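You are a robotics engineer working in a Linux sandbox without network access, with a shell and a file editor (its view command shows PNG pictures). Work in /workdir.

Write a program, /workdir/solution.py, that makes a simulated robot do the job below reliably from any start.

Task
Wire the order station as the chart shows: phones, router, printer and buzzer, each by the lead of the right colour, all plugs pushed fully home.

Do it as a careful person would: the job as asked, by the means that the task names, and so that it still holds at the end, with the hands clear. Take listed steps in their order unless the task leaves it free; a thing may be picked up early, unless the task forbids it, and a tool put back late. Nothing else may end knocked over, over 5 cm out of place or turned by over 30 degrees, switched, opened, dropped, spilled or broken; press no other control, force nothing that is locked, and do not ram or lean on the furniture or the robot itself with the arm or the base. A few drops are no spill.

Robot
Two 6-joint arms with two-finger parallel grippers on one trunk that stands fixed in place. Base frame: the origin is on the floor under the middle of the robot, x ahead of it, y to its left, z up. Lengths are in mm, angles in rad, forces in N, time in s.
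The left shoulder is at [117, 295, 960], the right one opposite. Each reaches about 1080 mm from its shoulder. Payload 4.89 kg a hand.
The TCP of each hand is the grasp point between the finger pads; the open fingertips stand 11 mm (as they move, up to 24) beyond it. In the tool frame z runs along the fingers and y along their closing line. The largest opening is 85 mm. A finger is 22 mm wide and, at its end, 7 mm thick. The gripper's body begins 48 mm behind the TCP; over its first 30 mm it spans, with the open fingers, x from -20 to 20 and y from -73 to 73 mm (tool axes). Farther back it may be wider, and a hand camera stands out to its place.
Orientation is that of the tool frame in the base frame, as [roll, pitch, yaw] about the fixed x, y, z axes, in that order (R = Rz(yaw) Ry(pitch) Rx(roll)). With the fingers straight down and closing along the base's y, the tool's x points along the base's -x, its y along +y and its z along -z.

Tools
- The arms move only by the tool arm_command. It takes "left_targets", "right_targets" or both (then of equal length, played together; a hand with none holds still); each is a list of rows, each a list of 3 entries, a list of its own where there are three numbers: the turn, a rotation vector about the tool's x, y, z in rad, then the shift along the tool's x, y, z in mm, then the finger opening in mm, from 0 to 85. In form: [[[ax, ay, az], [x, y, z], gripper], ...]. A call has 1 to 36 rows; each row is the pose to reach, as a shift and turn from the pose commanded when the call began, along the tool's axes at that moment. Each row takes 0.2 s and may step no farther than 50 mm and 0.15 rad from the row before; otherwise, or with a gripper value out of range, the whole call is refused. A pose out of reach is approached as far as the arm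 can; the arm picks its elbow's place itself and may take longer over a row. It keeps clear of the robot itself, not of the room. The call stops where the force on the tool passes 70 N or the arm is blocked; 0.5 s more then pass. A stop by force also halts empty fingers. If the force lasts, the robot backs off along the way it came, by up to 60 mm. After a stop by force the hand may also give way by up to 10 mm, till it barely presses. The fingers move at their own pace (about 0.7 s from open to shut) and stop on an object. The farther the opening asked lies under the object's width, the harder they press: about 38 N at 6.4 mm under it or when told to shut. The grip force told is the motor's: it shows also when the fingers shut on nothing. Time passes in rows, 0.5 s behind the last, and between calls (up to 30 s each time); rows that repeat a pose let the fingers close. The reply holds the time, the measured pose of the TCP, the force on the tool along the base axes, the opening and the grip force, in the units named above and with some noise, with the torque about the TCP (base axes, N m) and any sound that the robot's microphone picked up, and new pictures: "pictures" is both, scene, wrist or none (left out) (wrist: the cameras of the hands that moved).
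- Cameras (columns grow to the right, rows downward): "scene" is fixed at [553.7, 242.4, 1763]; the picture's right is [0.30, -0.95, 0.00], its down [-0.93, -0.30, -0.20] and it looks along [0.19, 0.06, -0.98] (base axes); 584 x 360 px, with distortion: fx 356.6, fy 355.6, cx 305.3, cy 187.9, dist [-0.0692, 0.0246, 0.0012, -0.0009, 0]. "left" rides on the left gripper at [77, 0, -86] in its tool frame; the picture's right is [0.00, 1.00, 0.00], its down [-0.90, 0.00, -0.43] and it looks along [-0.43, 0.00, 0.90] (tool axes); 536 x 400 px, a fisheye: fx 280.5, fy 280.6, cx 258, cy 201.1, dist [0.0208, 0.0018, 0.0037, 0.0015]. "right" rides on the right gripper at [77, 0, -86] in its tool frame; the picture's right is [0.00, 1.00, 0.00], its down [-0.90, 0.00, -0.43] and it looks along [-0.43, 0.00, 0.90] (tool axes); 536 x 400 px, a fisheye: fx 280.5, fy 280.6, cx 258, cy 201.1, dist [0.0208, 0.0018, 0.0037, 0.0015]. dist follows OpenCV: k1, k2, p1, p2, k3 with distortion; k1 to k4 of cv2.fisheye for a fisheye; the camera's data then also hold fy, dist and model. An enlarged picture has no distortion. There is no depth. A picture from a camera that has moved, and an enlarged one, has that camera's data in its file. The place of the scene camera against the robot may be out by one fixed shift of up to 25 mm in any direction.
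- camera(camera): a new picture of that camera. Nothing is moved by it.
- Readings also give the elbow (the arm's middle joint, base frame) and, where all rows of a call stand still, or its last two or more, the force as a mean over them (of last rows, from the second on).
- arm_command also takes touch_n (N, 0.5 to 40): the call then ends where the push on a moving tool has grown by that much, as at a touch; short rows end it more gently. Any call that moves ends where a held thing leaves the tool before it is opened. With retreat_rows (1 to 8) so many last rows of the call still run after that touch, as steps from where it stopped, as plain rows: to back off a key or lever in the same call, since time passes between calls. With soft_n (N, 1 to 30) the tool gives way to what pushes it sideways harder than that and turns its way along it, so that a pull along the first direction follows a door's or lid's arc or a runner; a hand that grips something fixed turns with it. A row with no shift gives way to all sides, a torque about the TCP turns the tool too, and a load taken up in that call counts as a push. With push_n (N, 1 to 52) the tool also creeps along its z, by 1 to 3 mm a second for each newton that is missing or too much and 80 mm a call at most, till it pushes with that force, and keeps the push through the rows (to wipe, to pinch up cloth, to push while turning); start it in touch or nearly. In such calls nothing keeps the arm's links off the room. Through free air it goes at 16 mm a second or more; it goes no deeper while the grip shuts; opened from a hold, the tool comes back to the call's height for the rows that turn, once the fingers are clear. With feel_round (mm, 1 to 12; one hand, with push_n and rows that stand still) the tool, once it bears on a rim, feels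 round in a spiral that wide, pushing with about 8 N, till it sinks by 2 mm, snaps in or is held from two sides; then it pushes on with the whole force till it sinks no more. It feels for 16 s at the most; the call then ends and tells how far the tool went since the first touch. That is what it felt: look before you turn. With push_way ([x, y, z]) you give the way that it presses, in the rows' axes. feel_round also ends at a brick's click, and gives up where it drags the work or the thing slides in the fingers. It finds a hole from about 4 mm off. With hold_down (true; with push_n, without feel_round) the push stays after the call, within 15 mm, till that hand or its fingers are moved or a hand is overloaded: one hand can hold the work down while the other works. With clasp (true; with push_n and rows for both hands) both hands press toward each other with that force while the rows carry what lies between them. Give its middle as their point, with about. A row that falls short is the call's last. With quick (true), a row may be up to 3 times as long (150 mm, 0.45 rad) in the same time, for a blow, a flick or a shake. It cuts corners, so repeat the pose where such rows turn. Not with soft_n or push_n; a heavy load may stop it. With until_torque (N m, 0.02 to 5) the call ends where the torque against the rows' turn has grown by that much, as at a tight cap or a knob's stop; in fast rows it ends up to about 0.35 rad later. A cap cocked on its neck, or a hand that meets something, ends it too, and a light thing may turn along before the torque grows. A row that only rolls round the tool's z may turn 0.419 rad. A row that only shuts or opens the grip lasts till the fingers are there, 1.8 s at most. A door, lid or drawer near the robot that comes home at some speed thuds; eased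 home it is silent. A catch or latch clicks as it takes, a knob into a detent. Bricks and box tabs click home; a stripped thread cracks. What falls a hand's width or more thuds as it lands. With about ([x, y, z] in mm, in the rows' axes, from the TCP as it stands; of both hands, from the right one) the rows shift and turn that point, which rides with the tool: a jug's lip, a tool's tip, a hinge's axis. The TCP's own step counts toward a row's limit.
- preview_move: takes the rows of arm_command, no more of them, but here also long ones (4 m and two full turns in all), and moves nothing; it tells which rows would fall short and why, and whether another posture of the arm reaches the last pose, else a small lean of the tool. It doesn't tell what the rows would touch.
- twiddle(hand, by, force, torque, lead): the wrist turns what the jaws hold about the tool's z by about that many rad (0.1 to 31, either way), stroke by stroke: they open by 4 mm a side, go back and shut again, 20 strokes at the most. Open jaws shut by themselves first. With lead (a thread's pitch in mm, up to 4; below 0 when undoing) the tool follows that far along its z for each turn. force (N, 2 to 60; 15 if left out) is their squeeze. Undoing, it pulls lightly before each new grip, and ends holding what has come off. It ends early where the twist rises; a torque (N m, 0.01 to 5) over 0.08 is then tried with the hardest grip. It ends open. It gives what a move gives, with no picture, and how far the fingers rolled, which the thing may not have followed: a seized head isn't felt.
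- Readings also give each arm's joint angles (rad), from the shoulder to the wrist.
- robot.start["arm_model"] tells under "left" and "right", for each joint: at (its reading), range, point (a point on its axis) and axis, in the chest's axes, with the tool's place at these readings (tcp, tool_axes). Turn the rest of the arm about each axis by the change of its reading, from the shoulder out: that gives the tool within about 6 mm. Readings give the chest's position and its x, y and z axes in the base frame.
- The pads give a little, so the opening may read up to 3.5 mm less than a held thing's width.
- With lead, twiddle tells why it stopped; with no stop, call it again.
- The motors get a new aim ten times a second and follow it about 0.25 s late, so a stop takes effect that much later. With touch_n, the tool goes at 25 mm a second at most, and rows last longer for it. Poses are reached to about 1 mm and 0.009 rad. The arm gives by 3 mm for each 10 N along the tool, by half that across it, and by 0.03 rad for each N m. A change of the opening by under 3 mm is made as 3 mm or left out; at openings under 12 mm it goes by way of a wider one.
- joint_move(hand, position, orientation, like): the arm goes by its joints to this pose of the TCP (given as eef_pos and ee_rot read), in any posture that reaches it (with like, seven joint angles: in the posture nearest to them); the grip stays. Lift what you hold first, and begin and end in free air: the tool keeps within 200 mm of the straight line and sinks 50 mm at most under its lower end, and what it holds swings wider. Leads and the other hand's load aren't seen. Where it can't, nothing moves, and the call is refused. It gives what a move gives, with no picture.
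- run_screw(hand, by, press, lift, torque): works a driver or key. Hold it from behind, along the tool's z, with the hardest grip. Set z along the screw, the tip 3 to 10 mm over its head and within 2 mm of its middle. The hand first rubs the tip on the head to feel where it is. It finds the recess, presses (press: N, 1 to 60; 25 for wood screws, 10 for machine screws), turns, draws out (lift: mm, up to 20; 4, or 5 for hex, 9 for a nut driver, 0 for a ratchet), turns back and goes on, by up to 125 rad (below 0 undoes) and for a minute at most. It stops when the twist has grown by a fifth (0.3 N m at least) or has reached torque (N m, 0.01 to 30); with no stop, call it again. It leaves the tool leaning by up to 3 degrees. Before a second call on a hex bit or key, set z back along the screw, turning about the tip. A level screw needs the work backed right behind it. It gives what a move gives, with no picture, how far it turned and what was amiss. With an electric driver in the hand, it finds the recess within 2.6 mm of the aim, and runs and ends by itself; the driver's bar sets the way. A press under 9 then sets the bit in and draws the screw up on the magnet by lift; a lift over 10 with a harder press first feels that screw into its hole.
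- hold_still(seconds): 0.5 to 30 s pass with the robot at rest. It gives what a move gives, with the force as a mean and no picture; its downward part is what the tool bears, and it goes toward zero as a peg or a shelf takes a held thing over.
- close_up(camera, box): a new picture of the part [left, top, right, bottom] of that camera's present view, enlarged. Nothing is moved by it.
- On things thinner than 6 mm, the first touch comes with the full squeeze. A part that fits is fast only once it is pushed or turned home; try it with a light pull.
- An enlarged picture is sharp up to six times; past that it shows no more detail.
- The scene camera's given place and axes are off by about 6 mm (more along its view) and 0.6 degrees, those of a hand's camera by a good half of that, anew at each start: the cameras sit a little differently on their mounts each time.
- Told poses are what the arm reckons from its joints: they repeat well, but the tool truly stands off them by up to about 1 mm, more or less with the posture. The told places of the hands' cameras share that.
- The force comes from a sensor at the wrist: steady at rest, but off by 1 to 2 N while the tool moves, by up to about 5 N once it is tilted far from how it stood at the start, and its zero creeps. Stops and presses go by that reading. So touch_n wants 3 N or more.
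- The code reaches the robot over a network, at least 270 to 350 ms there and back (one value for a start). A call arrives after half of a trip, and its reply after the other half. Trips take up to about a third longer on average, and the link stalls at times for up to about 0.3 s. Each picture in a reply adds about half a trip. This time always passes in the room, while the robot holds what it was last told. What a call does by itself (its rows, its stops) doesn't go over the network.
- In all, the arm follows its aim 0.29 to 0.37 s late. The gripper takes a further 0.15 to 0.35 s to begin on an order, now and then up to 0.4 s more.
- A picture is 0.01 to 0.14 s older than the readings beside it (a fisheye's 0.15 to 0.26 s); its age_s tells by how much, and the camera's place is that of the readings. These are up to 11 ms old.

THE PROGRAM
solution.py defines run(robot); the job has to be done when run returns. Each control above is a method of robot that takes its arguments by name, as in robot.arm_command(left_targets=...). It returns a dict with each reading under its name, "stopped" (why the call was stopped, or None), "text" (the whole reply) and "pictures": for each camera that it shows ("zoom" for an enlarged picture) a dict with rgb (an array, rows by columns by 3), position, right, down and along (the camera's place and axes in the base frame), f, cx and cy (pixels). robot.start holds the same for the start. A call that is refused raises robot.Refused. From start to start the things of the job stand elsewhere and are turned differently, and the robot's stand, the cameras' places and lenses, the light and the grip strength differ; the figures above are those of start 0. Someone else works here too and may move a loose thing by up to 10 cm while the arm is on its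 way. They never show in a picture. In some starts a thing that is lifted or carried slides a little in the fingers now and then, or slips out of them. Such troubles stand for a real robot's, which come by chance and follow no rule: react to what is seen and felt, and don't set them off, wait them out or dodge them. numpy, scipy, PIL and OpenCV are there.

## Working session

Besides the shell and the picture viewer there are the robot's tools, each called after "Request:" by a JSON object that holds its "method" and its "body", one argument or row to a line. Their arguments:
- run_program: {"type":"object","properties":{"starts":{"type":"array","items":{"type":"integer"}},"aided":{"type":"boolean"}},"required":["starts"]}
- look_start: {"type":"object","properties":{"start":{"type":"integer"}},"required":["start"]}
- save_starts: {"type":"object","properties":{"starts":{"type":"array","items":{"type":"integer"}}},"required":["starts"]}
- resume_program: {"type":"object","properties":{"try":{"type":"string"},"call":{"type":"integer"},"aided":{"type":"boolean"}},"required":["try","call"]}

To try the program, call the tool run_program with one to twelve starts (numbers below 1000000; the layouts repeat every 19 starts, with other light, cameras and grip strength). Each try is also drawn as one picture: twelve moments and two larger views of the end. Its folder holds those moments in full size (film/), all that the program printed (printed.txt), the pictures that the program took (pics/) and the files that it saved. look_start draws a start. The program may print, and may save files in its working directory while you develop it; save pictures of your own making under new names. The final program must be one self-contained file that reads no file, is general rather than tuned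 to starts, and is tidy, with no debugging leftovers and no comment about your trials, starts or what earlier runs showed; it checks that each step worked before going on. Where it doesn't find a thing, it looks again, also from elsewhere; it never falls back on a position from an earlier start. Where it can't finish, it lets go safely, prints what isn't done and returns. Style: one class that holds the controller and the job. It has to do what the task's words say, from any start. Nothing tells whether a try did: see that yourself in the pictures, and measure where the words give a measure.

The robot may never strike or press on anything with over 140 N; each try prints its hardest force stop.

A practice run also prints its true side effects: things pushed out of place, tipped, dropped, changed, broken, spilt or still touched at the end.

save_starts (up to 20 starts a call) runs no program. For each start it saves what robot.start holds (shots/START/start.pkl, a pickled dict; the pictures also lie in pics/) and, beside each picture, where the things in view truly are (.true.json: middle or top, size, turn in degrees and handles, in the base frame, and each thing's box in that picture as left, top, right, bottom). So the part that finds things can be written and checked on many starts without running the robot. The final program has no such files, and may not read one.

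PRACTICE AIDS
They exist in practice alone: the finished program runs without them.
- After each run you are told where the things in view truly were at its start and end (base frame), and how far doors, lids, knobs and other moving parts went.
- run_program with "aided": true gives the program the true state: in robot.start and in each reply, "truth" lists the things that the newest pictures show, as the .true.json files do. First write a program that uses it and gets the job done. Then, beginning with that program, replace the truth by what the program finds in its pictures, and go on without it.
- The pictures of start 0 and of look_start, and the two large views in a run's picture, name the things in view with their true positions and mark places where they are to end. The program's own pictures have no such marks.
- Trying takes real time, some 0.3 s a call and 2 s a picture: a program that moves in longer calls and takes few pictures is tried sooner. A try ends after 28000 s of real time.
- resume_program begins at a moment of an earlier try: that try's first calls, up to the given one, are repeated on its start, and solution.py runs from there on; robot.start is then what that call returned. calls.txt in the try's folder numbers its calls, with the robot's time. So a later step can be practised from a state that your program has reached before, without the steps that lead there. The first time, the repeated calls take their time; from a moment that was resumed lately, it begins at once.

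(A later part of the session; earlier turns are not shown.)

```bash
cd /workdir && cat src/c_plugs.py src/d_maps.py
```

```text
def tool_axes(pose):
    """The tool's axes for a pose [x, y, z, yaw, lean, tilt]."""
    return rot("ZXY", [pose[3], pose[4], -pose[5]]) @ np.diag([-1.0, 1.0, -1.0])


def hand_pieces(opening):
    """The corners of the hand's convex pieces, in the tool's axes from between the fingertips."""
    g, back = opening / 2, 7.0 * max(opening / 55 - 30 / 55, 0) ** 2
    # Each piece by its lower and its upper end: half its width, y from and to, height over the fingertips.
    finger = [((11, g, g + 7.5, 0), (11, g, g + 7.5, 37.5)), ((8, g + 7, g + 8, 6), (8, g + 7, g + 14, 16)),
              ((8, g + 7, g + 14, 16), (11, g + 7, g + 16, 38)), ((19.5, g + 4, g + 18, 36), (19.5, g + 4, g + 31, 46)),
              ((19.5, g + 4, g + 31, 46), (19.5, 10, max(65, g + 32), 85)),
              ((19.5, 10, max(65, g + 32), 85), (19.5, 0, max(62, g + 32), 112)), ((38, 0, 42, 98), (45, 0, 45, 190))]
    pieces = [[(x, side * y, -h - back * (h < 50)) for w, y0, y1, h in ends for x in (-w, w) for y in (y0, y1)]
              for ends in finger for side in (-1, 1)]
    return np.array(pieces + [list(itertools.product((52, 102), (-25, 25), (-100, -145)))], float)


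def hand_points(opening):
    """Points along the edges of the hand's pieces."""
    pieces = hand_pieces(opening)
    pairs = [(i, i | bit) for i in range(8) for bit in (1, 2, 4) if not i & bit]
    return np.concatenate([np.linspace(piece[i], piece[j], 2 + int(np.linalg.norm(piece[i] - piece[j]) / 9))
                           for piece in pieces for i, j in pairs])


def clearance(points, boxes):
    """The least distance between points and boxes; zero or less where they overlap."""
    boxes = np.array(boxes, float)
    near = boxes[((boxes[:, 0] < points.max(0) + 30) & (boxes[:, 1] > points.min(0) - 30)).all(1)]
    gaps = np.maximum(near[:, :1] - points, points - near[:, 1:])
    return (np.linalg.norm(np.maximum(gaps, 0), axis=-1) + np.minimum(gaps.max(-1), 0)).min(initial=30.0)


def hand_mask(view):
    """The pixels that the camera's own fingers cover."""
    mask = np.zeros(view["rgb"].shape[:2], np.uint8)
    for piece in view["pose"][:3] + hand_pieces(view["opening"])[:10] @ tool_axes(view["pose"]).T:
        cv2.fillConvexPoly(mask, cv2.convexHull(np.rint(project(view, piece)).astype(np.int32)), 1)
    return mask


def in_sight(view, points, pixels):
    """Which points neither a device nor a finger hides, given the pixels at which they should show."""
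    way = points - view["position"] + 1e-9
    seen = sample(view["fingers"], pixels, 1, smooth=False) == 0
    for box in DEVICES:
        a, b = ((corner - view["position"]) / way for corner in box)
        enter, leave = np.minimum(a, b).max(-1), np.maximum(a, b).min(-1)
        seen &= (enter > leave) | (enter > 0.995) | (leave < 0)
    return seen


@dataclass
class Plug:
    """A plug: the middle of its housing, and axes along its pin, across it and up."""
    colour: str
    kind: str
    place: np.ndarray
    axes: np.ndarray
    on_side: bool = False
    fit: float = 0.0

    @property
    def size(self):
        """The housing's width and height as it lies."""
        return (KINDS[self.kind]["w"], KINDS[self.kind]["h"])[::-1 if self.on_side else 1]

    @property
    def angles(self):
        """Yaw, roll and pitch, like a hand's yaw, lean and tilt."""
        return Rotation.from_matrix(self.axes).as_euler("ZXY") * [1, 1, -1]

    @property
    def tip(self):
        return self.place + self.axes[:, 0] * (HOUSING / 2 + KINDS[self.kind]["pin"][0])

    def shifted(self, by):
        """The plug shifted along and turned about its own axes."""
        return replace(self, place=self.place + self.axes @ by[:3],
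                       axes=self.axes @ Rotation.from_rotvec(by[3:]).as_matrix())

    def parts(self):
        """Points that span the housing, the boot, the pin and the start of the cable, in the plug's axes."""
        def rod(*ends):
            turn = np.arange(16) * np.pi / 8
            return np.array([(x, r * np.cos(a), r * np.sin(a)) for x, r in ends for a in turn])

        eighth = np.array([way for way in itertools.product(range(5), repeat=3) if sum(way) == 4], float)
        eighth = EDGE * eighth / np.linalg.norm(eighth, axis=1, keepdims=True)
        signs = grid(*[(-1, 1)] * 3).reshape(-1, 1, 3)
        housing = (signs * (np.array([HOUSING, *self.size]) / 2 - EDGE + eighth)).reshape(-1, 3)
        length, *across = KINDS[self.kind]["pin"]
        w, h = np.array(across[::-1] if self.on_side else across) / 2
        end = HOUSING / 2
        pin = rod((end, w), (end + length, w)) if KINDS[self.kind]["round"] else \
            grid((end, end + length), (-w, w), h).reshape(-1, 3)   # its top alone: the flanks mirror the counter
        return housing, rod((-end, 3.9), (-end - BOOT, 2.8)), pin, rod((1 - end - BOOT, 2.2), (-end - BOOT - 8, 2.6))


def seated_plug(colour, name):
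    """A plug as it sits when it is home."""
    return Plug(colour, SOCKETS[name][0], socket_place(name) - [HOUSING / 2, 0, 0], np.eye(3))


def outline(view, plug):
    """Points of the plug's outline in a view: where on the plug, the way out in the picture, which part."""
    parts = plug.parts()
    pixels = [project(view, plug.place + part @ plug.axes.T).astype(np.float32) for part in parts]
    hulls = [cv2.convexHull(p, returnPoints=False)[:, 0] for p in pixels]
    per_mm = view["f"] / np.linalg.norm(plug.place - view["position"])
    from_behind = (view["position"] - plug.place) @ plug.axes[:, 0] < HOUSING / 2
    found = []
    for k in range(3):
        ring = np.r_[hulls[k], hulls[k][:1]]
        sides = np.diff(pixels[k][ring], axis=0)
        run = np.r_[0, np.cumsum(np.linalg.norm(sides, axis=1))]
        for at in np.arange(0.3, run[-1], 0.7 * per_mm):
            i = np.searchsorted(run, at) - 1
            share = (at - run[i]) / (run[i + 1] - run[i])
            pixel = (pixels[k][ring[i]] + share * sides[i]).tolist()
            others = [j for j in range(4) if j != k and not (k == 0 and j == 2 and from_behind)]
            if all(cv2.pointPolygonTest(pixels[j][hulls[j]], pixel, True) < -0.4 * per_mm for j in others):
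                found.append([*(parts[k][ring[i]] * (1 - share) + parts[k][ring[i + 1]] * share),
                              *(sides[i, ::-1] * [1, -1] / (run[i + 1] - run[i])), k])
    found = np.array(found)
    return found[:, :3], found[:, 3:5], found[:, 5], per_mm


def edges_near(view, plug, search):
    """Pairs the outline's points with the edges that the picture shows within search of them."""
    points, normals, part, per_mm = outline(view, plug)
    places = plug.place + points @ plug.axes.T
    pixels = project(view, places)
    seen = in_sight(view, places[:, None], (pixels + 1.2 * per_mm * normals)[:, None])[:, 0]
    if KINDS[plug.kind]["round"]:   # a round pin's flanks mirror the counter, so only its end counts
        ahead = project(view, plug.tip) - project(view, plug.place)
        seen &= (part != 2) | (normals @ ahead > 0.9 * np.linalg.norm(ahead))
    step, span = 0.1, 7
    offsets = np.arange(-round(search / step) - span, round(search / step) + span + 1) * step
    lines = pixels[:, None] + normals[:, None] * offsets[:, None] * per_mm
    labels = sample(view["paints"], lines, OTHER, smooth=False)
    inside = np.where(part[:, None] == 2, labels != TABLE, labels == PAINT[plug.colour]).astype(np.float32)
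    drop = cv2.filter2D(inside, -1, np.sign(np.arange(span, -span - 1, -1.0))[None] / span, borderType=cv2.BORDER_REPLICATE)
    best = (drop - 0.15 * abs(offsets) / search)[:, span:-span].argmax(1) + span
    change = (np.gradient(np.sqrt(sample(view["rgb"].astype(np.float32), lines) + 8), axis=1) ** 2).sum(2)
    weight = change * np.exp(-0.5 * ((offsets - offsets[best, None]) / (1.5 / per_mm + 0.1)) ** 2) + 1e-12
    shift = (weight @ offsets) / weight.sum(1)
    clear = seen & (drop[np.arange(len(best)), best] > 0.6)
    return (points[clear], normals[clear], (pixels + normals * shift[:, None] * per_mm)[clear], per_mm,
            np.where(part[clear] == 2, 0.5, 1.0), np.where(part[seen] == 2, 0.5, 1.0).sum())


def fit_plug(views, guess, spread, search=3.0):
    """The plug moved from a guess, whose errors spread as given, until its outline fits the views."""
    by, spread = np.zeros(6), np.array(spread, float)
    for reach in (search, search * 0.7, max(search * 0.4, 0.9), 0.9, 0.7):
        pairs = [(view, *edges_near(view, guess.shifted(by), reach)) for view in views]

        def misses(x):
            plug = guess.shifted(x)
            return np.concatenate([((project(view, plug.place + points @ plug.axes.T) - edges) * normals).sum(1) / per_mm
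                                   for view, points, normals, edges, per_mm, _, _ in pairs])

        worth = np.concatenate([pair[5] for pair in pairs])
        for _ in range(4):
            miss = misses(by)
            slope = np.stack([(misses(by + 1e-4 * unit) - miss) / 1e-4 for unit in np.eye(6)], 1)
            weight = worth / (1 + (miss / (0.35 * reach)) ** 2) ** 2 / 0.35 ** 2
            by -= np.linalg.solve(slope.T @ (slope * weight[:, None]) + np.diag(spread ** -2),
                                  slope.T @ (miss * weight) + by / spread ** 2)
    agreement = worth @ np.exp(-0.5 * (misses(by) / 0.35) ** 2) / max(sum(pair[6] for pair in pairs), 20)
    return replace(guess.shifted(by), fit=agreement - 0.004 * ((by / spread) ** 2).sum())


def plan_view(view, xs, ys, height):
    """The paints that a view shows on a level plane, OTHER where it is hidden, and where it is in sight."""
    points = grid(xs, ys, height)[:, :, 0]
    pixels = project(view, points)
    seen = in_sight(view, points, pixels)
    return np.where(seen, sample(view["paints"], pixels, OTHER, smooth=False), OTHER), seen


def spot_plugs(view, colour, middle, radius):
    """Rough places of the plugs of one colour that lie on the counter within radius of a point."""
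    xs, ys = (np.arange(-radius - 30, radius + 30.5) + v for v in middle[:2])
    labels, _ = plan_view(view, xs, ys, 6.0)
    floor = cv2.morphologyEx((labels != TABLE).astype(np.uint8), cv2.MORPH_OPEN, np.ones((41, 41), np.uint8)) > 0
    floor &= (xs < -150)[:, None] | (abs(ys) > 500)
    paint = ((labels == PAINT[colour]) & ~floor).astype(np.float32)
    solid = cv2.blur(paint, (7, 7)) > 0.85
    solid &= cv2.blur((labels == TABLE).astype(np.float32), (45, 45)) > 0.25
    solid[(xs > 0)[:, None] & (ys > -405) & (ys < 366)] = False
    cells, found = np.argwhere(solid[30:-30, 30:-30]) + 30, []
    if not len(cells):
        return found
    window = grid(*[np.arange(-30, 31)] * 2)
    patches = np.lib.stride_tricks.sliding_window_view(paint, (61, 61))[cells[:, 0] - 30, cells[:, 1] - 30]
    yaws, patterns = np.arange(0, 2 * np.pi, np.pi / 18), []
    for yaw in yaws:
        along, across = np.moveaxis(window @ rot("z", yaw)[:2, :2], -1, 0)
        across = abs(across)
        zones = [(1.0, (abs(along) < 13) & (across < 5)), (0.35, (abs(along + 21) < 7) & (across < 2.2)),
                 (-0.6, (abs(along) < 14) & (abs(across - 13) < 2)), (-0.4, (abs(abs(along) - 20) < 4) & (abs(across - 7.5) < 2.5)),
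                 (-0.2, (abs(along - 22) < 6) & (across < 3))]
        patterns.append(sum(weight * zone / zone.sum() for weight, zone in zones).ravel())
    scores = patches.reshape(len(cells), -1) @ np.array(patterns, np.float32).T
    while scores.max() > 0.75 and len(found) < 4:
        cell, turn = np.unravel_index(scores.argmax(), scores.shape)
        near = np.linalg.norm(cells - cells[cell], axis=1)
        top = (scores[:, turn] > scores.max() - 0.03) & (near < 6)
        i, j = cells[top].mean(0)
        found.append((np.array([xs[0] + i, ys[0] + j]), yaws[turn]))
        offset = (cells - [i, j]) @ rot("z", yaws[turn])[:2, :2]
        scores[(abs(offset[:, 0]) < 24) & (abs(offset[:, 1]) < 10)] = 0
    return found


LYING = (3.0, 3.0, 0.5, 0.04, 0.04, 0.15)   # how far a plug on the counter may be from a first guess


def read_plug(views, colour, kinds, spot, yaw):
    """The best fitting plug at a rough place, of any of the kinds, flat or on its side."""
    tries = []
    for kind in kinds:
        for on_side in (False, True)[:1 if KINDS[kind]["round"] else 2]:
            for turn in (0, np.pi):
                plug = Plug(colour, kind, np.zeros(3), rot("z", yaw + turn), on_side)
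                plug.place = np.array([*spot, plug.size[1] / 2])
                plug = fit_plug(views, plug, LYING)
                tries.append(replace(plug, fit=plug.fit - 0.04 * on_side))
    return max(tries, key=lambda plug: plug.fit)


def place_lying(view, plug):
    """A plug's exact place in a close view: flat on the counter, unless the view shows it propped up."""
    free = fit_plug([view], plug, (1.8, 2.5, 3.0, 0.15, 0.1, 0.1), 4.0)
    _, roll, pitch = free.angles
    if free.place[2] - free.size[1] / 2 > 2.2 or abs(roll) > 0.14 or abs(pitch) > 0.12:
        return free
    flat = replace(plug, place=np.r_[free.place[:2], free.size[1] / 2], axes=rot("z", free.angles[0]))
    return fit_plug([view], flat, (3, 3, 0.25, 0.03, 0.02, 0.1))


def free_counter(view, middle, radius, but=None):
    """A function that tells how far points round a middle lie from all that isn't bare counter, but for one plug."""
    xs, ys = (np.arange(-radius, radius + 0.5, 2.0) + v for v in middle[:2])
    bare = plan_view(view, xs, ys, 3.0)[0] == TABLE
    if but is not None:
        own = (grid(xs, ys, 0)[:, :, 0] - but.place) @ rot("z", but.angles[0])
        bare |= (abs(own[..., 0] + 10) < 42) & (abs(own[..., 1]) < but.size[0] / 2 + 4)
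    bare = cv2.morphologyEx(bare.astype(np.uint8), cv2.MORPH_OPEN, np.ones((2, 2), np.uint8))
    free = 2.0 * cv2.distanceTransform(np.pad(bare, 1), cv2.DIST_L2, 3)[1:-1, 1:-1]
    return lambda points: sample(free, (points[None, :, 1::-1] - [ys[0], xs[0]]) / 2)[0]


def free_spots(view, wish, radius):
    """Places on the counter round a wished one, those with most bare counter about them first."""
    steps = np.arange(-radius, radius + 0.5, 4.0)
    places = wish * [1, 1, 0] + grid(steps, steps, 0).reshape(-1, 3)
    away = np.linalg.norm((places - wish)[:, :2], axis=1)
    cost = away / 12 - np.minimum(free_counter(view, wish, radius + 50)(places), 32)
    fair = (away < radius) & (abs(places[:, 0] + 132) < 48)
    return places[fair][np.argsort(cost[fair])]


def better_spots(view, plug):
    """Places to slide a plug to, the best first: near, not backward, and with bare counter there and on the way."""
    free, ahead = free_counter(view, plug.place, 140, plug), heading(plug.angles[0])
    shifts = grid(*[np.arange(-100, 101, 5.0)] * 2, 0).reshape(-1, 3)
    length, places = np.linalg.norm(shifts, axis=1), plug.place + shifts
    there = np.mean([np.maximum(plug.size[0] / 2 + 16 - free(places + k * ahead), 0) for k in (-14, 0, 14)], 0)
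    way = np.mean([np.maximum(plug.size[0] / 2 + 3 - free(plug.place + k * shifts), 0) for k in (0.2, 0.4, 0.6, 0.8)], 0)
    cost = length / 30 + np.maximum(-shifts @ ahead, 0) / 20 + there / 4 + way / 2 \
        + np.maximum(abs(places[:, 0] + 112) - 40, 0) / 25
    fair = (length > 17) & (length < 101) & (places[:, 0] > -185)
    return places[fair][np.argsort(cost[fair])]


def paint_along(view, colour, points):
    """For each row of points, the share that shows a lead's colour."""
    return sample(cv2.blur((view["paints"] == PAINT[colour]).astype(np.float32), (3, 3)), project(view, points)).mean(1)


def trace(view, plug):
    """The course of the cable behind a plug as it shows on the counter: rows of x, y and yaw, 5 mm apart."""
    path = [np.r_[(plug.place - (HOUSING / 2 + BOOT) * plug.axes[:, 0])[:2], plug.angles[0] + np.pi]]
    kinks, bends = grid(np.linspace(-0.4, 0.4, 9), np.linspace(-0.04, 0.04, 9)).reshape(-1, 2).T
    while len(path) < 36:
        yaws = path[-1][2] + kinks[:, None] + bends[:, None] * np.arange(0, 30, 2.5)
        points = [*path[-1][:2], CABLE / 2] + 2.5 * np.cumsum(np.stack([np.cos(yaws), np.sin(yaws), 0 * yaws], -1), 1)
        score = paint_along(view, plug.colour, points) - 0.3 * abs(kinks) - 2 * abs(bends)
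        if score.max() < 0.2:
            break
        path.append(np.r_[points[score.argmax(), 1, :2], yaws[score.argmax(), 2]])


def crowding(views, plug):
    """A function that tells which share of the fingers' way down beside a plug leads may take up."""
    along, out, levels = np.arange(-56, 56.5, 2), np.arange(2, 14, 1.5), np.arange(2.0, 48, 4)
    across = np.r_[out + plug.size[0] / 2, -out - plug.size[0] / 2]
    points = (plug.place * [1, 1, 0] + grid(along, across, levels) @ rot("z", plug.angles[0]).T).reshape(len(along), -1, 3)
    bare, shown = np.zeros(points.shape[:-1], bool), np.zeros(points.shape[:-1], bool)
    for view in views:
        pixels = project(view, points)
        seen = in_sight(view, points, pixels)
        bare |= seen & (sample(view["paints"], pixels, OTHER, smooth=False) == TABLE)
        shown |= seen
    taken = (shown & ~bare).reshape(len(along), len(across), len(levels))

    def share(shift, play, low, high=50):
        part = taken[abs(along - shift) <= 12.5][:, np.tile(out < play + 9, 2)]
        return part[..., (levels > low) & (levels < high)].any(2).mean()

    return share


def covered_length(view, plug, rival):
    """How much of a lead, followed from one of its plugs, shows beyond the first place where a rival lies across it."""
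    labels, _ = plan_view(view, *(np.arange(-350, 351) + v for v in plug.place[:2]), CABLE)
    own = cv2.medianBlur((labels == PAINT[plug.colour]).astype(np.uint8), 3) & (labels == PAINT[plug.colour])
    crossing = cv2.dilate(own, np.ones((21, 21), np.uint8)) & (labels != TABLE) & (labels != OTHER)

    def followed(passable):
        parts = cv2.connectedComponents(cv2.dilate(crossing & passable, np.ones((3, 3), np.uint8)) & passable)[1]
        return own[parts == parts[347:354, 347:354].max()].sum() / CABLE

    return followed(np.ones_like(own)) - followed(labels != PAINT[rival])
```

```bash
cd /workdir && cat src/e_class.py
```

```text
UP = np.array([0, 0, 1.0, 0, 0, 0])
UPRIGHT = np.diag([-1.0, 1.0, -1.0])   # the tool's axes with the fingers straight down


def pose_of(place, axes):
    """The pose of fingertips at a place, with the given tool axes."""
    return np.r_[place, Rotation.from_matrix(axes @ UPRIGHT).as_euler("ZXY") * [1, 1, -1]]


def back_off(pose, distance):
    """A pose drawn back along the fingers."""
    return pose - np.r_[distance * tool_axes(pose)[:, 2], 0, 0, 0]


def in_hand(plug, pose):
    """A plug of the station's frame as the hand at a pose has it."""
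    axes = tool_axes(pose)
    return replace(plug, place=(plug.place - pose[:3]) @ axes, axes=axes.T @ plug.axes)


def in_room(held, pose):
    """A held plug in the station's frame, with the hand at a pose."""
    axes = tool_axes(pose)
    return replace(held, place=pose[:3] + axes @ held.place, axes=axes @ held.axes)


def holding(held, tip, yaw=0.0, roll=0.0):
    """The pose that brings a held plug's tip to a place, level and pointing along yaw."""
    axes = rot("ZX", [yaw, roll]) @ held.axes.T
    return pose_of(tip - axes @ held.tip, axes)


def squared(held):
    """A held plug as the shut pads set it: midway between them, in line with them and rolled halfway flat."""
    along = held.axes[:, 0] * [1, 0, 1] / np.hypot(held.axes[0, 0], held.axes[2, 0])
    across = held.axes[:, 1] + [0, np.sign(held.axes[1, 1]), 0]
    across -= along * (across @ along)
    across /= np.linalg.norm(across)
    return replace(held, place=held.place * [1, 0, 1], axes=np.stack([along, across, np.cross(along, across)], 1))


@dataclass
class Grasp:
    """A way to take a plug: the fingers come down at landing, slide along the plug and shut at pose."""
    cost: float
    hand: str
    pose: np.ndarray
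    landing: np.ndarray
    opening: float


class Wiring:
    """Moves the hands, looks with their cameras and wires the station."""

    def __init__(self, robot):
        self.robot = robot
        self.reply = robot.start
        self.hands = ("left", "right")
        self.aim = {hand: self.reading(hand) for hand in self.hands}
        self.opening = {hand: 85.0 for hand in self.hands}
        self.station = {}
        self.mount_error = {hand: np.zeros(6) for hand in self.hands}
        self.lens, self.arm = {}, {}
        for hand in self.hands:
            place, axes = self.reading(hand)
            view = view_of(robot.start["pictures"][hand])
            self.lens[hand] = dict(view, position=(view["position"] - place) @ axes, axes=view["axes"] @ axes)
            self.arm[hand] = self.arm_measures(robot.start, hand)
        self.hand = None          # the hand at work; the other one is parked
        self.sightings = {}       # for each surveyed hand, the sockets that its camera saw
        self.seated = set()       # the sockets that hold their plugs
        self.loose = []           # the loose plugs, as they were seen last
        self.popped = False       # whether a plug was heard to come out since the last review
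        self.missed = 0           # how many tries in a row failed to take a plug
        self.failed = []          # poses at which a grasp did not work
        self.moved = dict.fromkeys(CHART, 0)   # for each colour, how often a plug was moved aside

    # ---- Frames and reach

    @staticmethod
    def arm_measures(start, hand):
        """The arm's base point, its sideways offset and the lengths of its links."""
        model = start["arm_model"][hand]
        point, across = np.array(model["point"]), np.array(model["axis"][1])
        flat = point - np.outer(point @ across, across)
        tool = np.array(model["axis"][6])
        wrist = point[6] + tool * ((point[5] - point[6]) @ tool)
        return dict(base=start["chest position"] + point[0] @ np.array(start["chest axes"]),
                    offset=(wrist - point[0]) @ across, tool=np.linalg.norm(wrist - model["tcp"]),
                    wrist=np.linalg.norm(wrist - point[5]),
                    span=np.linalg.norm(flat[3] - flat[1]) + np.linalg.norm(flat[4] - flat[3]))

    def reading(self, hand):
        """The measured place and axes of the TCP in the base frame."""
        return np.array(self.reply[hand + "_eef_pos"], float), rot("xyz", self.reply[hand + "_ee_rot"])

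    def to_base(self, hand, pose):
        station = self.station[hand]
        turn, axes = rot("z", station[3]), tool_axes(pose)
        return station[:3] + turn @ (pose[:3] - FINGERTIP * axes[:, 2]), turn @ axes

    def to_pose(self, hand, place, axes):
        station = self.station[hand]
        turn = rot("z", -station[3])
        return pose_of(turn @ (place + FINGERTIP * axes[:, 2] - station[:3]), turn @ axes)

    def pose(self):
        return self.to_pose(self.hand, *self.reading(self.hand))

    def force(self):
        return rot("z", -self.station[self.hand][3]) @ self.reply[self.hand + "_force"]

    def gap(self):
        return self.reply[self.hand + "_opening"]

    def posture(self, hand, pose):
        """How much reach the arm has to spare at a pose, and the way the arm then points."""
        arm = self.arm[hand]
        place, axes = self.to_base(hand, pose)
        wrist = place - arm["tool"] * axes[:, 2] - arm["base"]
        way = np.arctan2(wrist[1], wrist[0]) - np.arcsin(np.clip(arm["offset"] / np.hypot(*wrist[:2]), -1, 1))
        link = np.cross(axes[:, 2], heading(way + np.pi / 2))
        wrist = wrist - arm["wrist"] * link / np.linalg.norm(link)
        distance = np.hypot(wrist @ heading(way), wrist[2])
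        return min(arm["span"] - distance, distance - 150), way - self.station[hand][3]

    def spare_reach(self, hand, pose):
        spare, way = self.posture(hand, pose)
        return spare if abs(wrap(pose[3] - way)) < 2.85 else -100.0

    def obstacles(self, but=None):
        """The devices, the surrounds and the seated plugs as boxes."""
        return DEVICES + SURROUNDS + [(socket_place(name) - [HOUSING + BOOT, 8.5, 6], socket_place(name) + [0, 8.5, 6])
                                      for name in self.seated if name != but]

    def room(self, pose, points, but=None):
        """How far the hand's points stay from all obstacles at a pose."""
        return clearance(pose[:3] + points @ tool_axes(pose).T, self.obstacles(but))

    # ---- Moving

    def send(self, targets, **options):
        """Plays TCP targets of the base frame as the rows of one call; tells why it stopped, if it did."""
        hand = self.hand
        place, axes = self.aim[hand]
        rows = [[Rotation.from_matrix(axes.T @ turn).as_rotvec().tolist(), ((to - place) @ axes).tolist(),
                 float(self.opening[hand])] for to, turn in targets]
        self.reply = self.robot.arm_command(**{hand + "_targets": rows}, **options)
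        still = len(rows) > 2 and np.allclose(targets[-3][0], targets[-1][0]) and np.allclose(targets[-3][1], targets[-1][1])
        settled = still and np.linalg.norm(self.reply[hand + "_force"]) < 4
        fell_short = self.reply["stopped"] or "commanded pose" in self.reply["text"]
        if self.reply["stopped"] and "as much as was asked" not in str(self.reply["stopped"]): note("STOPPED", self.reply["stopped"], options, self.pose().round(1), self.force().round(1)) #D
        if "pop" in self.reply["text"]: note("STOPPED pop", self.pose().round()) #D
        if fell_short and "touch_n" not in options: note("  SHORT", self.reply["stopped"], self.pose().round(2), self.reply["text"][:200].replace("\n", " ")) #D
        self.popped |= "pop" in self.reply["text"]
        self.aim[hand] = self.reading(hand) if fell_short or settled else targets[-1]
        return self.reply["stopped"]

    def steps(self, poses, stride):
        """Poses in small steps from the hand's aim through the given ones, within the wrist's range."""
        path = [self.to_pose(self.hand, *self.aim[self.hand])] + [np.array(pose, float) for pose in poses]
        for pose in path:
            way = self.posture(self.hand, pose)[1]
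            pose[3] = way + wrap(pose[3] - way)
        out = []
        for a, b in zip(path, path[1:]):
            turn = np.linalg.norm((b - a)[3:])
            count = max(1, int(np.ceil(max((np.linalg.norm((b - a)[:3]) + FINGERTIP * turn) / stride, turn / 0.13))))
            out += [a + (b - a) * k / count for k in range(1, count + 1)]
        return out

    def move(self, *poses, stride=45.0, opening=None, rest=0, **options):
        """Moves through poses, then rests for some rows; tells why it stopped, if it did."""
        if opening is not None:
            self.opening[self.hand] = opening
        path = self.steps(poses, stride) if poses else [self.to_pose(self.hand, *self.aim[self.hand])]
        path += [path[-1]] * rest
        for part in np.array_split(path, -(-len(path) // (22 if np.ptp(np.array(path)[:, 3]) > 2.6 else 36))):
            stopped = self.send([self.to_base(self.hand, pose) for pose in part], **options)
            if stopped:
                return stopped
        return None

    def travel(self, goal, opening=None, stride=45.0, rest=1):
        """Goes to a pose by a way that stays over the leads and clear of the devices."""
        here, routes = self.pose(), []
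        points = hand_points(max(self.gap(), opening or 0))
        for back, height in ((0, 60), (-90, 60), (-120, 90), (-120, 150), (-150, 230)):
            over = [np.r_[min(pose[0], back or pose[0]), pose[1], max(pose[2], height), pose[3:]] for pose in (here, goal)]
            route = [np.r_[here[:2], over[0][2:]], *over, np.r_[goal[:2], over[1][2:]], goal]
            route = [b for a, b in zip([here] + route, route) if abs(a - b).max() > 0.01] or [goal]
            routes.append((min(self.room(pose, points) for pose in self.steps(route, 20)), route))
            if routes[-1][0] > min(10, self.room(here, points) - 0.5, self.room(goal, points) - 0.5):
                break
        return self.move(*max(routes, key=lambda route: route[0])[1], stride=stride, opening=opening, rest=rest)

    def park(self):
        """Takes the hand up and back, between its own shoulder and the counter."""
        yaw = self.station[self.hand][3]
        place = self.arm[self.hand]["base"] + 390 * heading(yaw) + [0, 0, 150]
        home = self.to_pose(self.hand, place, rot("z", yaw) @ UPRIGHT)
        if np.linalg.norm(self.pose()[:3] - home[:3]) > 20:
            self.travel(home, rest=0)

    def workers(self):
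        """The hands that have some of the station on their own side, the one at work first."""
        def inward(hand):
            side = np.sign(self.arm[hand]["base"][1])
            return min(-side * self.to_base(hand, np.r_[socket_place(name), 0, 0, 0])[0][1] for name in SOCKETS)

        return sorted((hand for hand in self.hands if inward(hand) < 150), key=lambda hand: hand != self.hand)

    def use(self, hand):
        """Makes a hand the one at work; False if it has yet to survey the station and fails to."""
        if hand != self.hand:
            self.hand = self.hands[1 - self.hands.index(hand)]
            self.park()
            self.hand = hand
        return hand in self.sightings or self.survey()

    # ---- Looking

    @staticmethod
    def corrected(view, mount_error, station):
        """A view of the base frame with its camera's mount corrected, in the station's frame."""
        turn = rot("z", station[3])
        position = view["position"] + mount_error[:3] @ view["axes"]
        axes = Rotation.from_rotvec(mount_error[3:]).as_matrix().T @ view["axes"]
        return dict(view, position=(position - station[:3]) @ turn, axes=axes @ turn, raw=view)

    def look(self, middle, radius):
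        """An enlarged picture of what lies within radius of a point."""
        hand, lens = self.hand, self.lens[self.hand]
        place, axes = self.reading(hand)
        camera = dict(lens, position=place + axes @ lens["position"], axes=lens["axes"] @ axes.T)
        camera = self.corrected(camera, self.mount_error[hand], self.station[hand])
        rows, columns = camera["rgb"].shape[:2]
        half = camera["f"] * np.arctan(radius / np.linalg.norm(middle - camera["position"]))
        centre = np.clip(project(camera, middle), half / 2, [columns - half / 2, rows - half / 2])
        box = np.clip([*(centre - half), *(centre + half)], 0, [columns, rows] * 2)
        picture = self.robot.close_up(camera=hand, box=[int(round(v)) for v in box])["pictures"]["zoom"]
        view = self.corrected(view_of(picture), self.mount_error[hand], self.station[hand])
        view.update(pose=self.pose(), opening=self.gap(), paints=paints(view["rgb"]))
        return dict(view, fingers=hand_mask(view))

    def vantage(self, hand, target, distance, ways, margin=12.0):
        """The first pose that is free and within reach, of those that look at a target in the given ways.

        A way is the yaw along which the camera looks, the slope by which it looks down, and the hand's tilt.
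        """
        points = hand_points(85)
        for (yaw, slope, tilt), extra in itertools.product(ways, (0, 20, 40, 70)):
            pose = np.array([0, 0, 0, yaw, 0, tilt], float)
            camera = target + (distance + extra) * (np.array([0, 0, np.sin(slope)]) - np.cos(slope) * heading(yaw))
            pose[:3] = camera - tool_axes(pose) @ (self.lens[hand]["position"] - [0, 0, FINGERTIP])
            if self.spare_reach(hand, pose) > 12 and self.room(pose, points) > margin and pose[2] > 30:
                return pose
        return None

    def from_above(self, hand, target, distance, slope=1.5):
        """A pose to look down on a target from, as steeply as the arm's reach allows."""
        way = self.posture(hand, np.r_[target, 0, 0, 0])[1]
        return self.vantage(hand, target, distance, [(yaw, slope - lean, lean + 1.5 - slope)
                                                     for lean in (0, 0.15, 0.3, 0.45) for yaw in (0, way)])

    def fit_station(self):
        """Fits the station's place and the camera's mount to all that the hand has seen and felt."""
        hand, record = self.hand, self.sightings[self.hand]

        def misses(x):
            out = [(x[:4] - record["rough"]) / [15, 15, 15, 0.02], x[4:] / [3, 3, 3, 0.005, 0.005, 0.005],
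                   (x[2] - np.array(record["counter"])) / 0.05]
            for raw, name, pixel in record["holes"]:
                view = self.corrected(raw, x[4:], x[:4])
                scale = np.linalg.norm(socket_place(name) - view["position"]) / view["f"]
                out.append((project(view, socket_place(name)) - pixel) * scale / 0.3)
            return np.concatenate(out)

        fit = least_squares(misses, np.r_[self.station[hand], self.mount_error[hand]], loss="soft_l1",
                            x_scale=[1, 1, 1, .002, 1, 1, 1, .005, .005, .005])
        self.station[hand], self.mount_error[hand] = fit.x[:4], fit.x[4:]
        return 0.3 * np.sqrt(np.mean(fit.fun[10:] ** 2)) if record["holes"] else np.inf

    def survey(self):
        """Finds the station's exact place from its sockets and the counter's height by touch; False if it can't."""
        hand, row = self.hand, list(SOCKETS)
        search = 10 if self.sightings else 30
        record = self.sightings[hand] = dict(rough=self.station[hand].copy(), holes=[], counter=[])
        spare = [self.spare_reach(hand, np.r_[socket_place(name) - [70, 0, 0], 0, 0, 0.25]) for name in row]
        first = next((i for i in (3, 6, 8) if min(spare[i:i + 2]) > 30), 9)
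        group, pair = row[first:first + (4 if first == 3 else 3)], row[first:first + 2]
        within = [name for name, reach in zip(row, spare) if reach > 0] or pair
        sights = [(group, 260, (0, 0.7, 0.25), search), (group, 230, (0.7, 0.65, 0.25), search * 0.8),
                  (pair, 170, (-0.7, 0.55, 0.2), 7), (pair, 160, (0, 0.35, 0.5), 4), (pair, 170, (0, 0.8, -0.1), 4),
                  (within[:1], 190, (0, 0.55, 0.3), 6), (within[-1:], 190, (0, 0.55, 0.3), 6)]
        for count, (names, distance, way, search) in enumerate(sights):
            middle = np.mean([socket_place(name) for name in names], 0)
            pose = self.vantage(hand, middle, distance, [way, (way[0] / 2, way[1], way[2] + 0.15)], min(search + 8, 29))
            if pose is not None:
                self.travel(pose, opening=85, rest=2)
                view = self.look(middle, abs(socket_place(names[0]) - middle)[1] + search + 14)
                record["holes"] += [(view["raw"], *hole) for hole in sight_holes(view, names, search).items()]
            error = self.fit_station()
            note("  sight", count, pose is not None, len(record["holes"]), round(error, 2)) #D
            if error > 0.8 or len(record["holes"]) < min(2 * count + 2, 8):
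                self.station[hand], self.mount_error[hand] = self.sightings.pop(hand)["rough"], np.zeros(6)
                return False
        middle = np.array([-110, SOCKETS[pair[0]][1], 0.0])
        self.travel(self.from_above(hand, middle, 350, 1.33), rest=2)
        spot = free_spots(self.look(middle, 165), middle, 90)[0]
        self.travel(np.r_[spot[:2], 14, 0, 0, 0], opening=20, rest=2)
        if self.move(np.r_[spot[:2], -6, 0, 0, 0], stride=1.0, touch_n=4) and self.pose()[2] < 3.5:
            record["counter"].append(self.station[hand][2] + self.pose()[2])
        note("  touch", self.pose().round(2), record["counter"]) #D
        self.move(self.pose() + 60 * UP)
        self.fit_station()
        note("survey", hand, round(self.fit_station(), 2), self.station[hand].round(3), self.mount_error[hand].round(3)) #D
        if len(self.sightings) == 1:
            self.station = {other: self.station[hand].copy() for other in self.hands}
        return True
```

```bash
cd /workdir && sed -n 1,290p src/f_job.py
```

```text
    # ---- Finding plugs

    def overview(self, y, x=-105.0):
        """Looks over a stretch of the counter and notes the loose plugs on it; gives the view and these plugs."""
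        middle = np.array([x, y, 0.0])
        hand = next((hand for hand in self.workers() if self.from_above(hand, middle, 360, 1.31) is not None), None)
        if hand is None or not self.use(hand):
            return None, []
        self.travel(self.from_above(hand, middle, 360, 1.31), opening=85, rest=2)
        view, plugs = self.look(middle, 165), []
        for colour, ends in CHART.items():
            kinds = sorted({SOCKETS[name][0] for name in ends if name not in self.seated})
            for spot, yaw in spot_plugs(view, colour, middle, 175) if kinds else ():
                if not any(np.hypot(*(spot - socket_place(name)[:2] - [4, 0])) < 22 for name in ends if name in self.seated):
                    plugs.append(read_plug([view], colour, kinds, spot, yaw))
        plugs = [plug for plug in plugs if plug.fit > 0.42]
        self.loose = plugs + [old for old in self.loose if abs(old.place - middle).max() > 140
                              and all(np.linalg.norm(old.place - plug.place) > 12 for plug in plugs)]
        return view, plugs

    def find(self, colour, shift):
        """The loose plugs of a lead, each with the view that shows it; shift moves the search along the row."""
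        ends = [name for name in CHART[colour] if name not in self.seated]
        known = [plug.place[1] for plug in self.loose if plug.colour == colour and plug.fit > 0.52]
        near = np.clip(np.mean(known or [SOCKETS[name][1] for name in ends]) + shift, -400, 440)
        places = sorted(np.unique(np.clip(np.arange(-4, 5) * 220 + near, -400, 440)), key=lambda y: abs(y - near - 1))
        found = []
        for place in [(y,) for y in places] + [(440, 40)]:
            view, plugs = self.overview(*place)
            found += [(plug, view) for plug in plugs if plug.colour == colour
                      and all(np.linalg.norm(plug.place - other.place) > 12 for other, _ in found)]
            if sum(plug.fit > 0.52 for plug, _ in found) >= len(ends):
                break
        return sorted(found, key=lambda item: -item[0].fit)[:len(ends)]

    def inspect(self, rough, view):
        """A plug's place from a close look down on it, or None if it isn't there; and the views that show it."""
        pose = self.from_above(self.hand, rough.place, 215)
        if pose is None:
            return rough, [view]
        self.travel(pose, rest=2)
        close = self.look(rough.place, 58)
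        plug = read_plug([close], rough.colour, [rough.kind], rough.place[:2], rough.angles[0])
        note("  seen", say(plug)) #D
        return plug if plug.fit > 0.45 else None, [close, view]

    # ---- Taking a plug and laying it down

    def grasp_options(self, plug, views, exact):
        """Ways to take a plug, with no regard to the devices; exact asks for those fit for plugging it in."""
        (width, height), (yaw, roll, pitch) = plug.size, plug.angles
        crowded = crowding(views, plug)
        turns = (0,) if exact else (0, np.pi)
        tilts = (0.2, 0.32, 0.08, 0.45, 0.55) if exact else (0.0, 0.2, -0.2, 0.45, -0.45, 0.65)
        shifts = (-3, -7, 0) if exact else (0, -8, 7, 13, -14)
        for play in (5.0, 3.0):
            points = hand_points(width + 2 * play)
            ways = []
            for turn, tilt, lean in itertools.product(turns, tilts, (0, 0.12, -0.12, 0.22, -0.22)):
                angles = [yaw + turn, lean + np.cos(turn) * np.clip(roll, -0.25, 0.25), tilt + np.cos(turn) * pitch]
                axes = tool_axes([0, 0, 0, *angles])
                cost = 3 * abs(lean) + 2 * abs(tilt - tilts[0]) + 0.3 * bool(turn) + (5 - play) / 5
                ways.append((cost, angles, axes[:, 2] / -axes[2, 2], (points @ axes[2]).min(), abs(lean) * width / 2))
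            for shift, raised in itertools.product(shifts, (0, 3.2)):
                middle = plug.place + shift * plug.axes[:, 0]
                landings = sorted((25 * crowded(shift + slide, play, raised) + abs(shift - shifts[0]) / 12 + bool(slide)
                                   * (0.3 + abs(slide - 8) / 40 + 6 * crowded(shift, play, raised, 12)), slide)
                                  for slide in (0, 10, 20, 30, -12, -24))
                for (cost, angles, down, lowest, higher), (extra, slide) in itertools.product(ways, landings[:3]):
                    tips = max(middle[2] - height / 2 + 2.0, 0.3 + raised - lowest)
                    covered = height / 2 + middle[2] - tips - higher
                    if covered >= (3.7 if exact else 3.2):
                        pose = np.r_[middle + down * (middle[2] - tips), angles]
                        yield Grasp(cost + extra + max(7 - covered, 0) / 3, self.hand, pose,
                                    pose + np.r_[slide * heading(yaw), 0, 0, 0], width + 2 * play)

    def best_grasp(self, plug, views, name=None, hands=None):
        """The best way to take a plug, with a name for that socket; None if there is none."""
        best, points, blocked = None, {}, set()
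        for grasp in sorted(self.grasp_options(plug, views, name is not None), key=lambda grasp: grasp.cost):
            if best and grasp.cost >= best.cost:
                break
            if grasp.opening not in points:
                points[grasp.opening] = hand_points(grasp.opening)
            key = (grasp.opening, *grasp.pose)
            if key in blocked or self.room(grasp.pose, points[grasp.opening]) < 2.0:
                blocked.add(key)
                continue
            poses = [back_off(pose, distance) for pose in (grasp.pose, grasp.landing) for distance in (0, 20, 46)]
            room = min(self.room(pose, points[grasp.opening]) for pose in poses)
            if name:
                home = holding(squared(in_hand(plug, grasp.pose)), socket_place(name) + [KINDS[plug.kind]["pin"][0], 0, 0])
                room = min(room, self.room(home, points[grasp.opening]) + 1.5)
                poses.append(home + [12, 0, 0, 0, 0, 0])
            tried = sum(abs(old - grasp.landing)[:3].max() < 4 and abs(wrap(old - grasp.landing)[3:]).max() < 0.15
                        for old in self.failed)
            for hand in (hands or self.workers()) if room >= 2.0 else ():
                spare = min(self.spare_reach(hand, pose) for pose in poses)
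                cost = grasp.cost + max(6 - room, 0) / 5 + max(30 - spare, 0) / 25 + 1.5 * tried + 1.5 * (hand != self.hand)
                if spare > 8 and (best is None or cost < best.cost):
                    best = replace(grasp, cost=cost, hand=hand)
        note("  grasp for", name, best and (round(best.cost, 2), best.hand, best.pose.round(2), round(np.linalg.norm(best.landing - best.pose)), best.opening)) #D
        return best

    def take(self, plug, views, grasp, name=None):
        """Grips a plug and lifts it; gives it as the hand has it, or None with the hand open and clear."""
        if not self.use(grasp.hand):
            return None
        self.travel(back_off(grasp.landing, 46), opening=grasp.opening, rest=2)
        close = self.look(plug.place, 34)
        plug = place_lying(close, plug)
        note("  hover", say(plug)) #D
        grasp = self.best_grasp(plug, views + [close], name, [self.hand]) if plug.fit > 0.4 else None
        if grasp is None:
            self.failed.append(self.pose() + np.r_[46 * tool_axes(self.pose())[:, 2], 0, 0, 0])
            return None
        self.move(back_off(grasp.landing, 46), opening=grasp.opening, stride=15)
        before = self.force()
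        stopped = self.move(grasp.landing, grasp.pose, stride=5, rest=1, touch_n=7)
        short = self.pose() - grasp.pose
        note("  down", bool(stopped), short[:3].round(1), (self.force() - before).round(1)) #D
        if stopped and short[2] < 2.5:
            stopped = self.move(self.pose() + UP, grasp.pose + (short[2] + 1) * UP, stride=5, rest=1, touch_n=7)
        if not stopped:
            self.move(opening=0, rest=1)
            if abs(self.gap() - plug.size[1]) < min(0.8, abs(self.gap() - plug.size[0])):
                plug = replace(plug, on_side=not plug.on_side)   # the gap tells best which side is up
            held = squared(in_hand(plug, self.pose()))
            note("  grip", self.gap(), plug.size[0], self.reply[self.hand + "_finger_force"], (self.force() - before).round(1)) #D
            jammed = np.linalg.norm(self.force() - before) > 10   # a cable is caught under a finger
            if not jammed and -2.0 < self.gap() - plug.size[0] < 1.4 + 3 * abs(grasp.pose[4]):
                self.move(back_off(self.pose(), 40), stride=12)
                if self.has(held):
                    self.loose = [old for old in self.loose if np.linalg.norm(old.place - plug.place) > 12]
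                    return held
            self.move(opening=grasp.opening, rest=1)
        self.failed.append(grasp.landing)
        self.move(back_off(self.pose(), 50), stride=15)
        return None

    def has(self, held):
        return self.gap() > held.size[0] - 2.5

    def lay_down(self, held, spots):
        """Puts a held plug flat on the first of the spots that the hand can get at, and draws the hand away."""
        roll = 0.9 * (-1) ** (self.moved[held.colour] // 2) * held.on_side   # far enough for it to tip over
        opening, yaw = held.size[0] + 8, np.clip(in_room(held, self.pose()).angles[0], -2.1, 2.1)
        points = hand_points(opening)
        for spot, turned in itertools.product(spots[:200:5], (yaw, yaw / 2, 0)):
            tip = np.r_[spot[:2], held.size[1] / 2] + heading(turned) * np.linalg.norm(held.tip - held.place)
            pose = holding(held, tip, turned, roll)
            pose[2] = max(pose[2] + 0.5, 1.0 - (points @ tool_axes(pose)[2]).min())
            if self.room(pose, points) > 6 and self.spare_reach(self.hand, pose) > 20:
                break
        else:
            pose = self.pose() - max(in_room(held, self.pose()).place[2] - held.size[1], 0) * UP
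        note("  lay", pose.round(2)) #D
        self.travel(back_off(pose, 45), stride=25, rest=0)
        if self.has(held):
            self.move(pose, stride=5, rest=1, touch_n=5)
        self.loose.append(in_room(held, self.pose()))
        self.let_go(held.size[0])

    def let_go(self, width):
        """Opens the fingers round a thing of that width and draws them away."""
        self.move(opening=width + 8, rest=1)
        self.move(back_off(self.pose(), 45), stride=15)

    # ---- Getting a plug out of an awkward place

    def free_hand(self, poses, points, margin):
        """The first hand that can take all these poses with the given points clear of the devices, or None."""
        if all(self.room(pose, points) > margin for pose in poses):
            return next((hand for hand in self.workers() if min(self.spare_reach(hand, pose) for pose in poses) > 10), None)
        return None

    def lift_aside(self, plug, views, spots):
        """Picks a plug up in any way and lays it flat on one of the spots; False if it can't be gripped."""
        grasp = self.best_grasp(plug, views)
        held = grasp and self.take(plug, views, grasp)
        if held:
            self.lay_down(held, spots)
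        return bool(grasp)

    def handy(self, plug, spots):
        """Those of the spots at which a hand could take the plug as it is turned now."""
        points = hand_points(plug.size[0] + 10)
        return (spot for spot in spots if self.free_hand([np.r_[spot[:2], 3, plug.angles[0], 0, 0.2]], points, 8))

    def reach_down(self, pose, way):
        """Brings the shut fingertips over a pose from which they can go along a way; False if no hand can."""
        poses = [back_off(pose, 45), back_off(pose, 20)] + [pose + k * way for k in np.linspace(0, 1, 6)]
        hand = self.free_hand(poses, hand_points(0), 1.5)
        if hand is None or not self.use(hand):
            return False
        self.travel(back_off(pose, 45), opening=0, rest=0)
        self.move(back_off(pose, 10), stride=8, rest=1)
        return True

    def push_aside(self, plug, views, spots):
        """Pushes a plug sideways to one of the spots with the shut fingertips; False if they can't get beside it."""
        ahead, left = heading(plug.angles[0]), heading(plug.angles[0] + np.pi / 2)
        across = (spots - plug.place) @ left / np.linalg.norm(spots - plug.place, axis=1)
        for side in dict.fromkeys(np.sign(across[abs(across) > 0.8])):
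            normal = -side * left
            for goal in itertools.islice(self.handy(plug, spots[side * across > 0.8][:120]), 1):
                for tilt, shift in itertools.product((0.05, 0.25, 0.4) if normal[0] > -0.3 else (0.05,), (-4, -11, 4)):
                    play = 3 + 8 * tilt * max(normal[0], 0)
                    start = plug.place + shift * ahead + normal * (plug.size[0] / 2 + abs(normal) @ [11, 7.5, 0] + play)
                    pose = np.r_[start[:2], CABLE + 0.4 + 11 * np.sin(tilt), 0, 0, tilt]
                    way = np.r_[goal - plug.place - (play + 5) * normal, 0, 0, 0]   # the lead springs back a little
                    if self.reach_down(pose, way):
                        self.move(pose, stride=2, rest=1, touch_n=4)
                        note("  push", shift, tilt, "to", goal.round(), bool(self.reply["stopped"]), (self.pose() - pose)[:3].round(1)) #D
                        self.move(self.pose() + way + UP * bool(self.reply["stopped"]), stride=4, rest=1, touch_n=7)
                        note("  pushed", (self.pose() - pose - way)[:3].round(1), self.force().round(1), bool(self.reply["stopped"])) #D
                        self.move(self.pose() + np.r_[3 * normal, 0, 0, 0], back_off(self.pose(), 45), stride=15)
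                        return True
        return False

    def slide_aside(self, plug, views, spots):
        """Slides a plug toward one of the spots under the shut fingertips; False if they can't get at it."""
        depth = min(plug.size[0] / max(abs(np.sin(plug.angles[0])), 0.1), HOUSING)
        for goal in itertools.islice(self.handy(plug, spots[:400]), 1):
            way = np.r_[goal - plug.place, 0, 0, 0] * min(1.3, 40 / np.linalg.norm(goal - plug.place))
            for shift, tilt in ((6, 0.1), (6, 0.25), (0, 0.1), (0, 0.25), (6, 0.4), (0, 0.4), (-7, 0.15), (-7, 0.3), (-11, 0.3)):
                pose = np.r_[plug.place + [shift, 0, plug.size[1] / 2 + min(11, shift + depth / 2) * np.tan(tilt)], 0, 0, tilt]
                if self.reach_down(pose, way):
                    touched = self.move(pose - 4 * UP, stride=1, touch_n=3)
                    note("  slide", shift, tilt, "to", goal.round(), bool(touched), (self.pose() - pose)[:3].round(1)) #D
                    if touched:
                        self.move(rest=3, push_n=5)
                        self.move(self.pose() + way, stride=1.3, rest=1, push_n=5)   # any faster, and the fingers slip off
                        note("  slid", way[:2].round(), (self.pose() - pose - way)[:3].round(1), self.force().round(1), self.reply["stopped"]) #D
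                    self.move(back_off(self.pose(), 45), stride=15)
                    return True
        return False

    def take_cable(self, plug, view):
        """Grips a plug's cable at the nearest clear place; gives the way and the length from there to the plug, or None."""
        points, options = hand_points(18), []
        beside = grid(np.arange(-12, 13, 3), (-16, -12, -8, 8, 12, 16), CABLE / 2).reshape(1, -1, 3)
        for i, (x, y, yaw) in list(enumerate(trace(view, plug)))[3:]:
            taken = sample(view["paints"], project(view, [x, y, 0] + beside @ rot("z", yaw).T), OTHER, smooth=False) != TABLE
            for turn, tilt in itertools.product((0, np.pi), (0, 0.15)):
                pose = np.array([x, y, 0.4 + 11 * tilt, yaw + turn, 0, tilt])
                tried = sum(np.linalg.norm((old - pose)[:2]) < 12 for old in self.failed)
                cost = i / 10 + 30 * taken.mean() + 4 * tilt + 0.2 * abs(wrap(pose[3])) + 3 * tried
                options.append((cost, pose, yaw + np.pi, 5 * i + BOOT + HOUSING / 2))
        for cost, pose, yaw, length in sorted(options, key=lambda option: option[0]):
            hand = cost < 10 and self.free_hand([back_off(pose, d) for d in (0, 20, 46)], points, 3)
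            if hand and self.use(hand):
                break
        else:
            return None
        self.travel(back_off(pose, 46), opening=18, rest=2)
        sideways = np.arange(-12, 12.5)
        lines = grid(np.arange(-10, 11), sideways, CABLE / 2)[:, :, 0].transpose(1, 0, 2) @ rot("z", pose[3]).T + [*pose[:2], 0]
        share = np.convolve(paint_along(self.look(pose[:3], 30), plug.colour, lines), np.ones(5) / 5, "same")
        pose[:3] += sideways[(share - abs(sideways) / 100).argmax()] * heading(pose[3] + np.pi / 2)
        note("  cable", length, round(cost, 1), pose.round(2), sideways[share.argmax()], round(share.max(), 2)) #D
        if share.max() > 0.25 and self.room(pose, points) > 1.5:
            self.move(back_off(pose, 46), stride=15)
            if self.move(pose, stride=4, rest=1, touch_n=5):
                self.move(self.pose() + 0.5 * UP)
            self.move(opening=0, rest=1)
            note("  pinch", self.gap(), (self.pose() - pose)[:3].round(1)) #D
            if 0.6 < self.gap() < CABLE + 2.5:
                return yaw, length
        self.failed.append(pose)
        self.let_go(10)
        return None

    def tug_aside(self, plug, views, spots):
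        """Lifts a plug by its cable and lays it along the row on one of the spots; False if the cable can't be gripped."""
        grip = self.take_cable(plug, views[-1])
        if grip is None:
            return False
        (yaw, length), here = grip, self.pose()
        side, (x, y, _) = np.copysign(1, np.sin(yaw)), next((spot for spot in spots if spot[0] < -90), (-120, here[1], 0))
        angles, height = [here[3] + wrap(side * np.pi / 2 - yaw), 0, 0], length + 20
        low = np.r_[x, np.clip(y - side * length, -420, 460), 7, angles]
        for pose in (back_off(here, 15), np.r_[min(here[0], x), here[1], height, here[3:]],
                     np.r_[x, y - side * 0.5 * length, height, angles], low):
            if self.spare_reach(self.hand, pose) > 10 and self.room(pose, hand_points(18)) > 1.5:
                stopped = self.move(pose, stride=5, touch_n=5)
                note("  draw", pose.round(1), bool(stopped), self.pose()[:3].round(), self.gap()) #D
        self.let_go(10)
        return True
```

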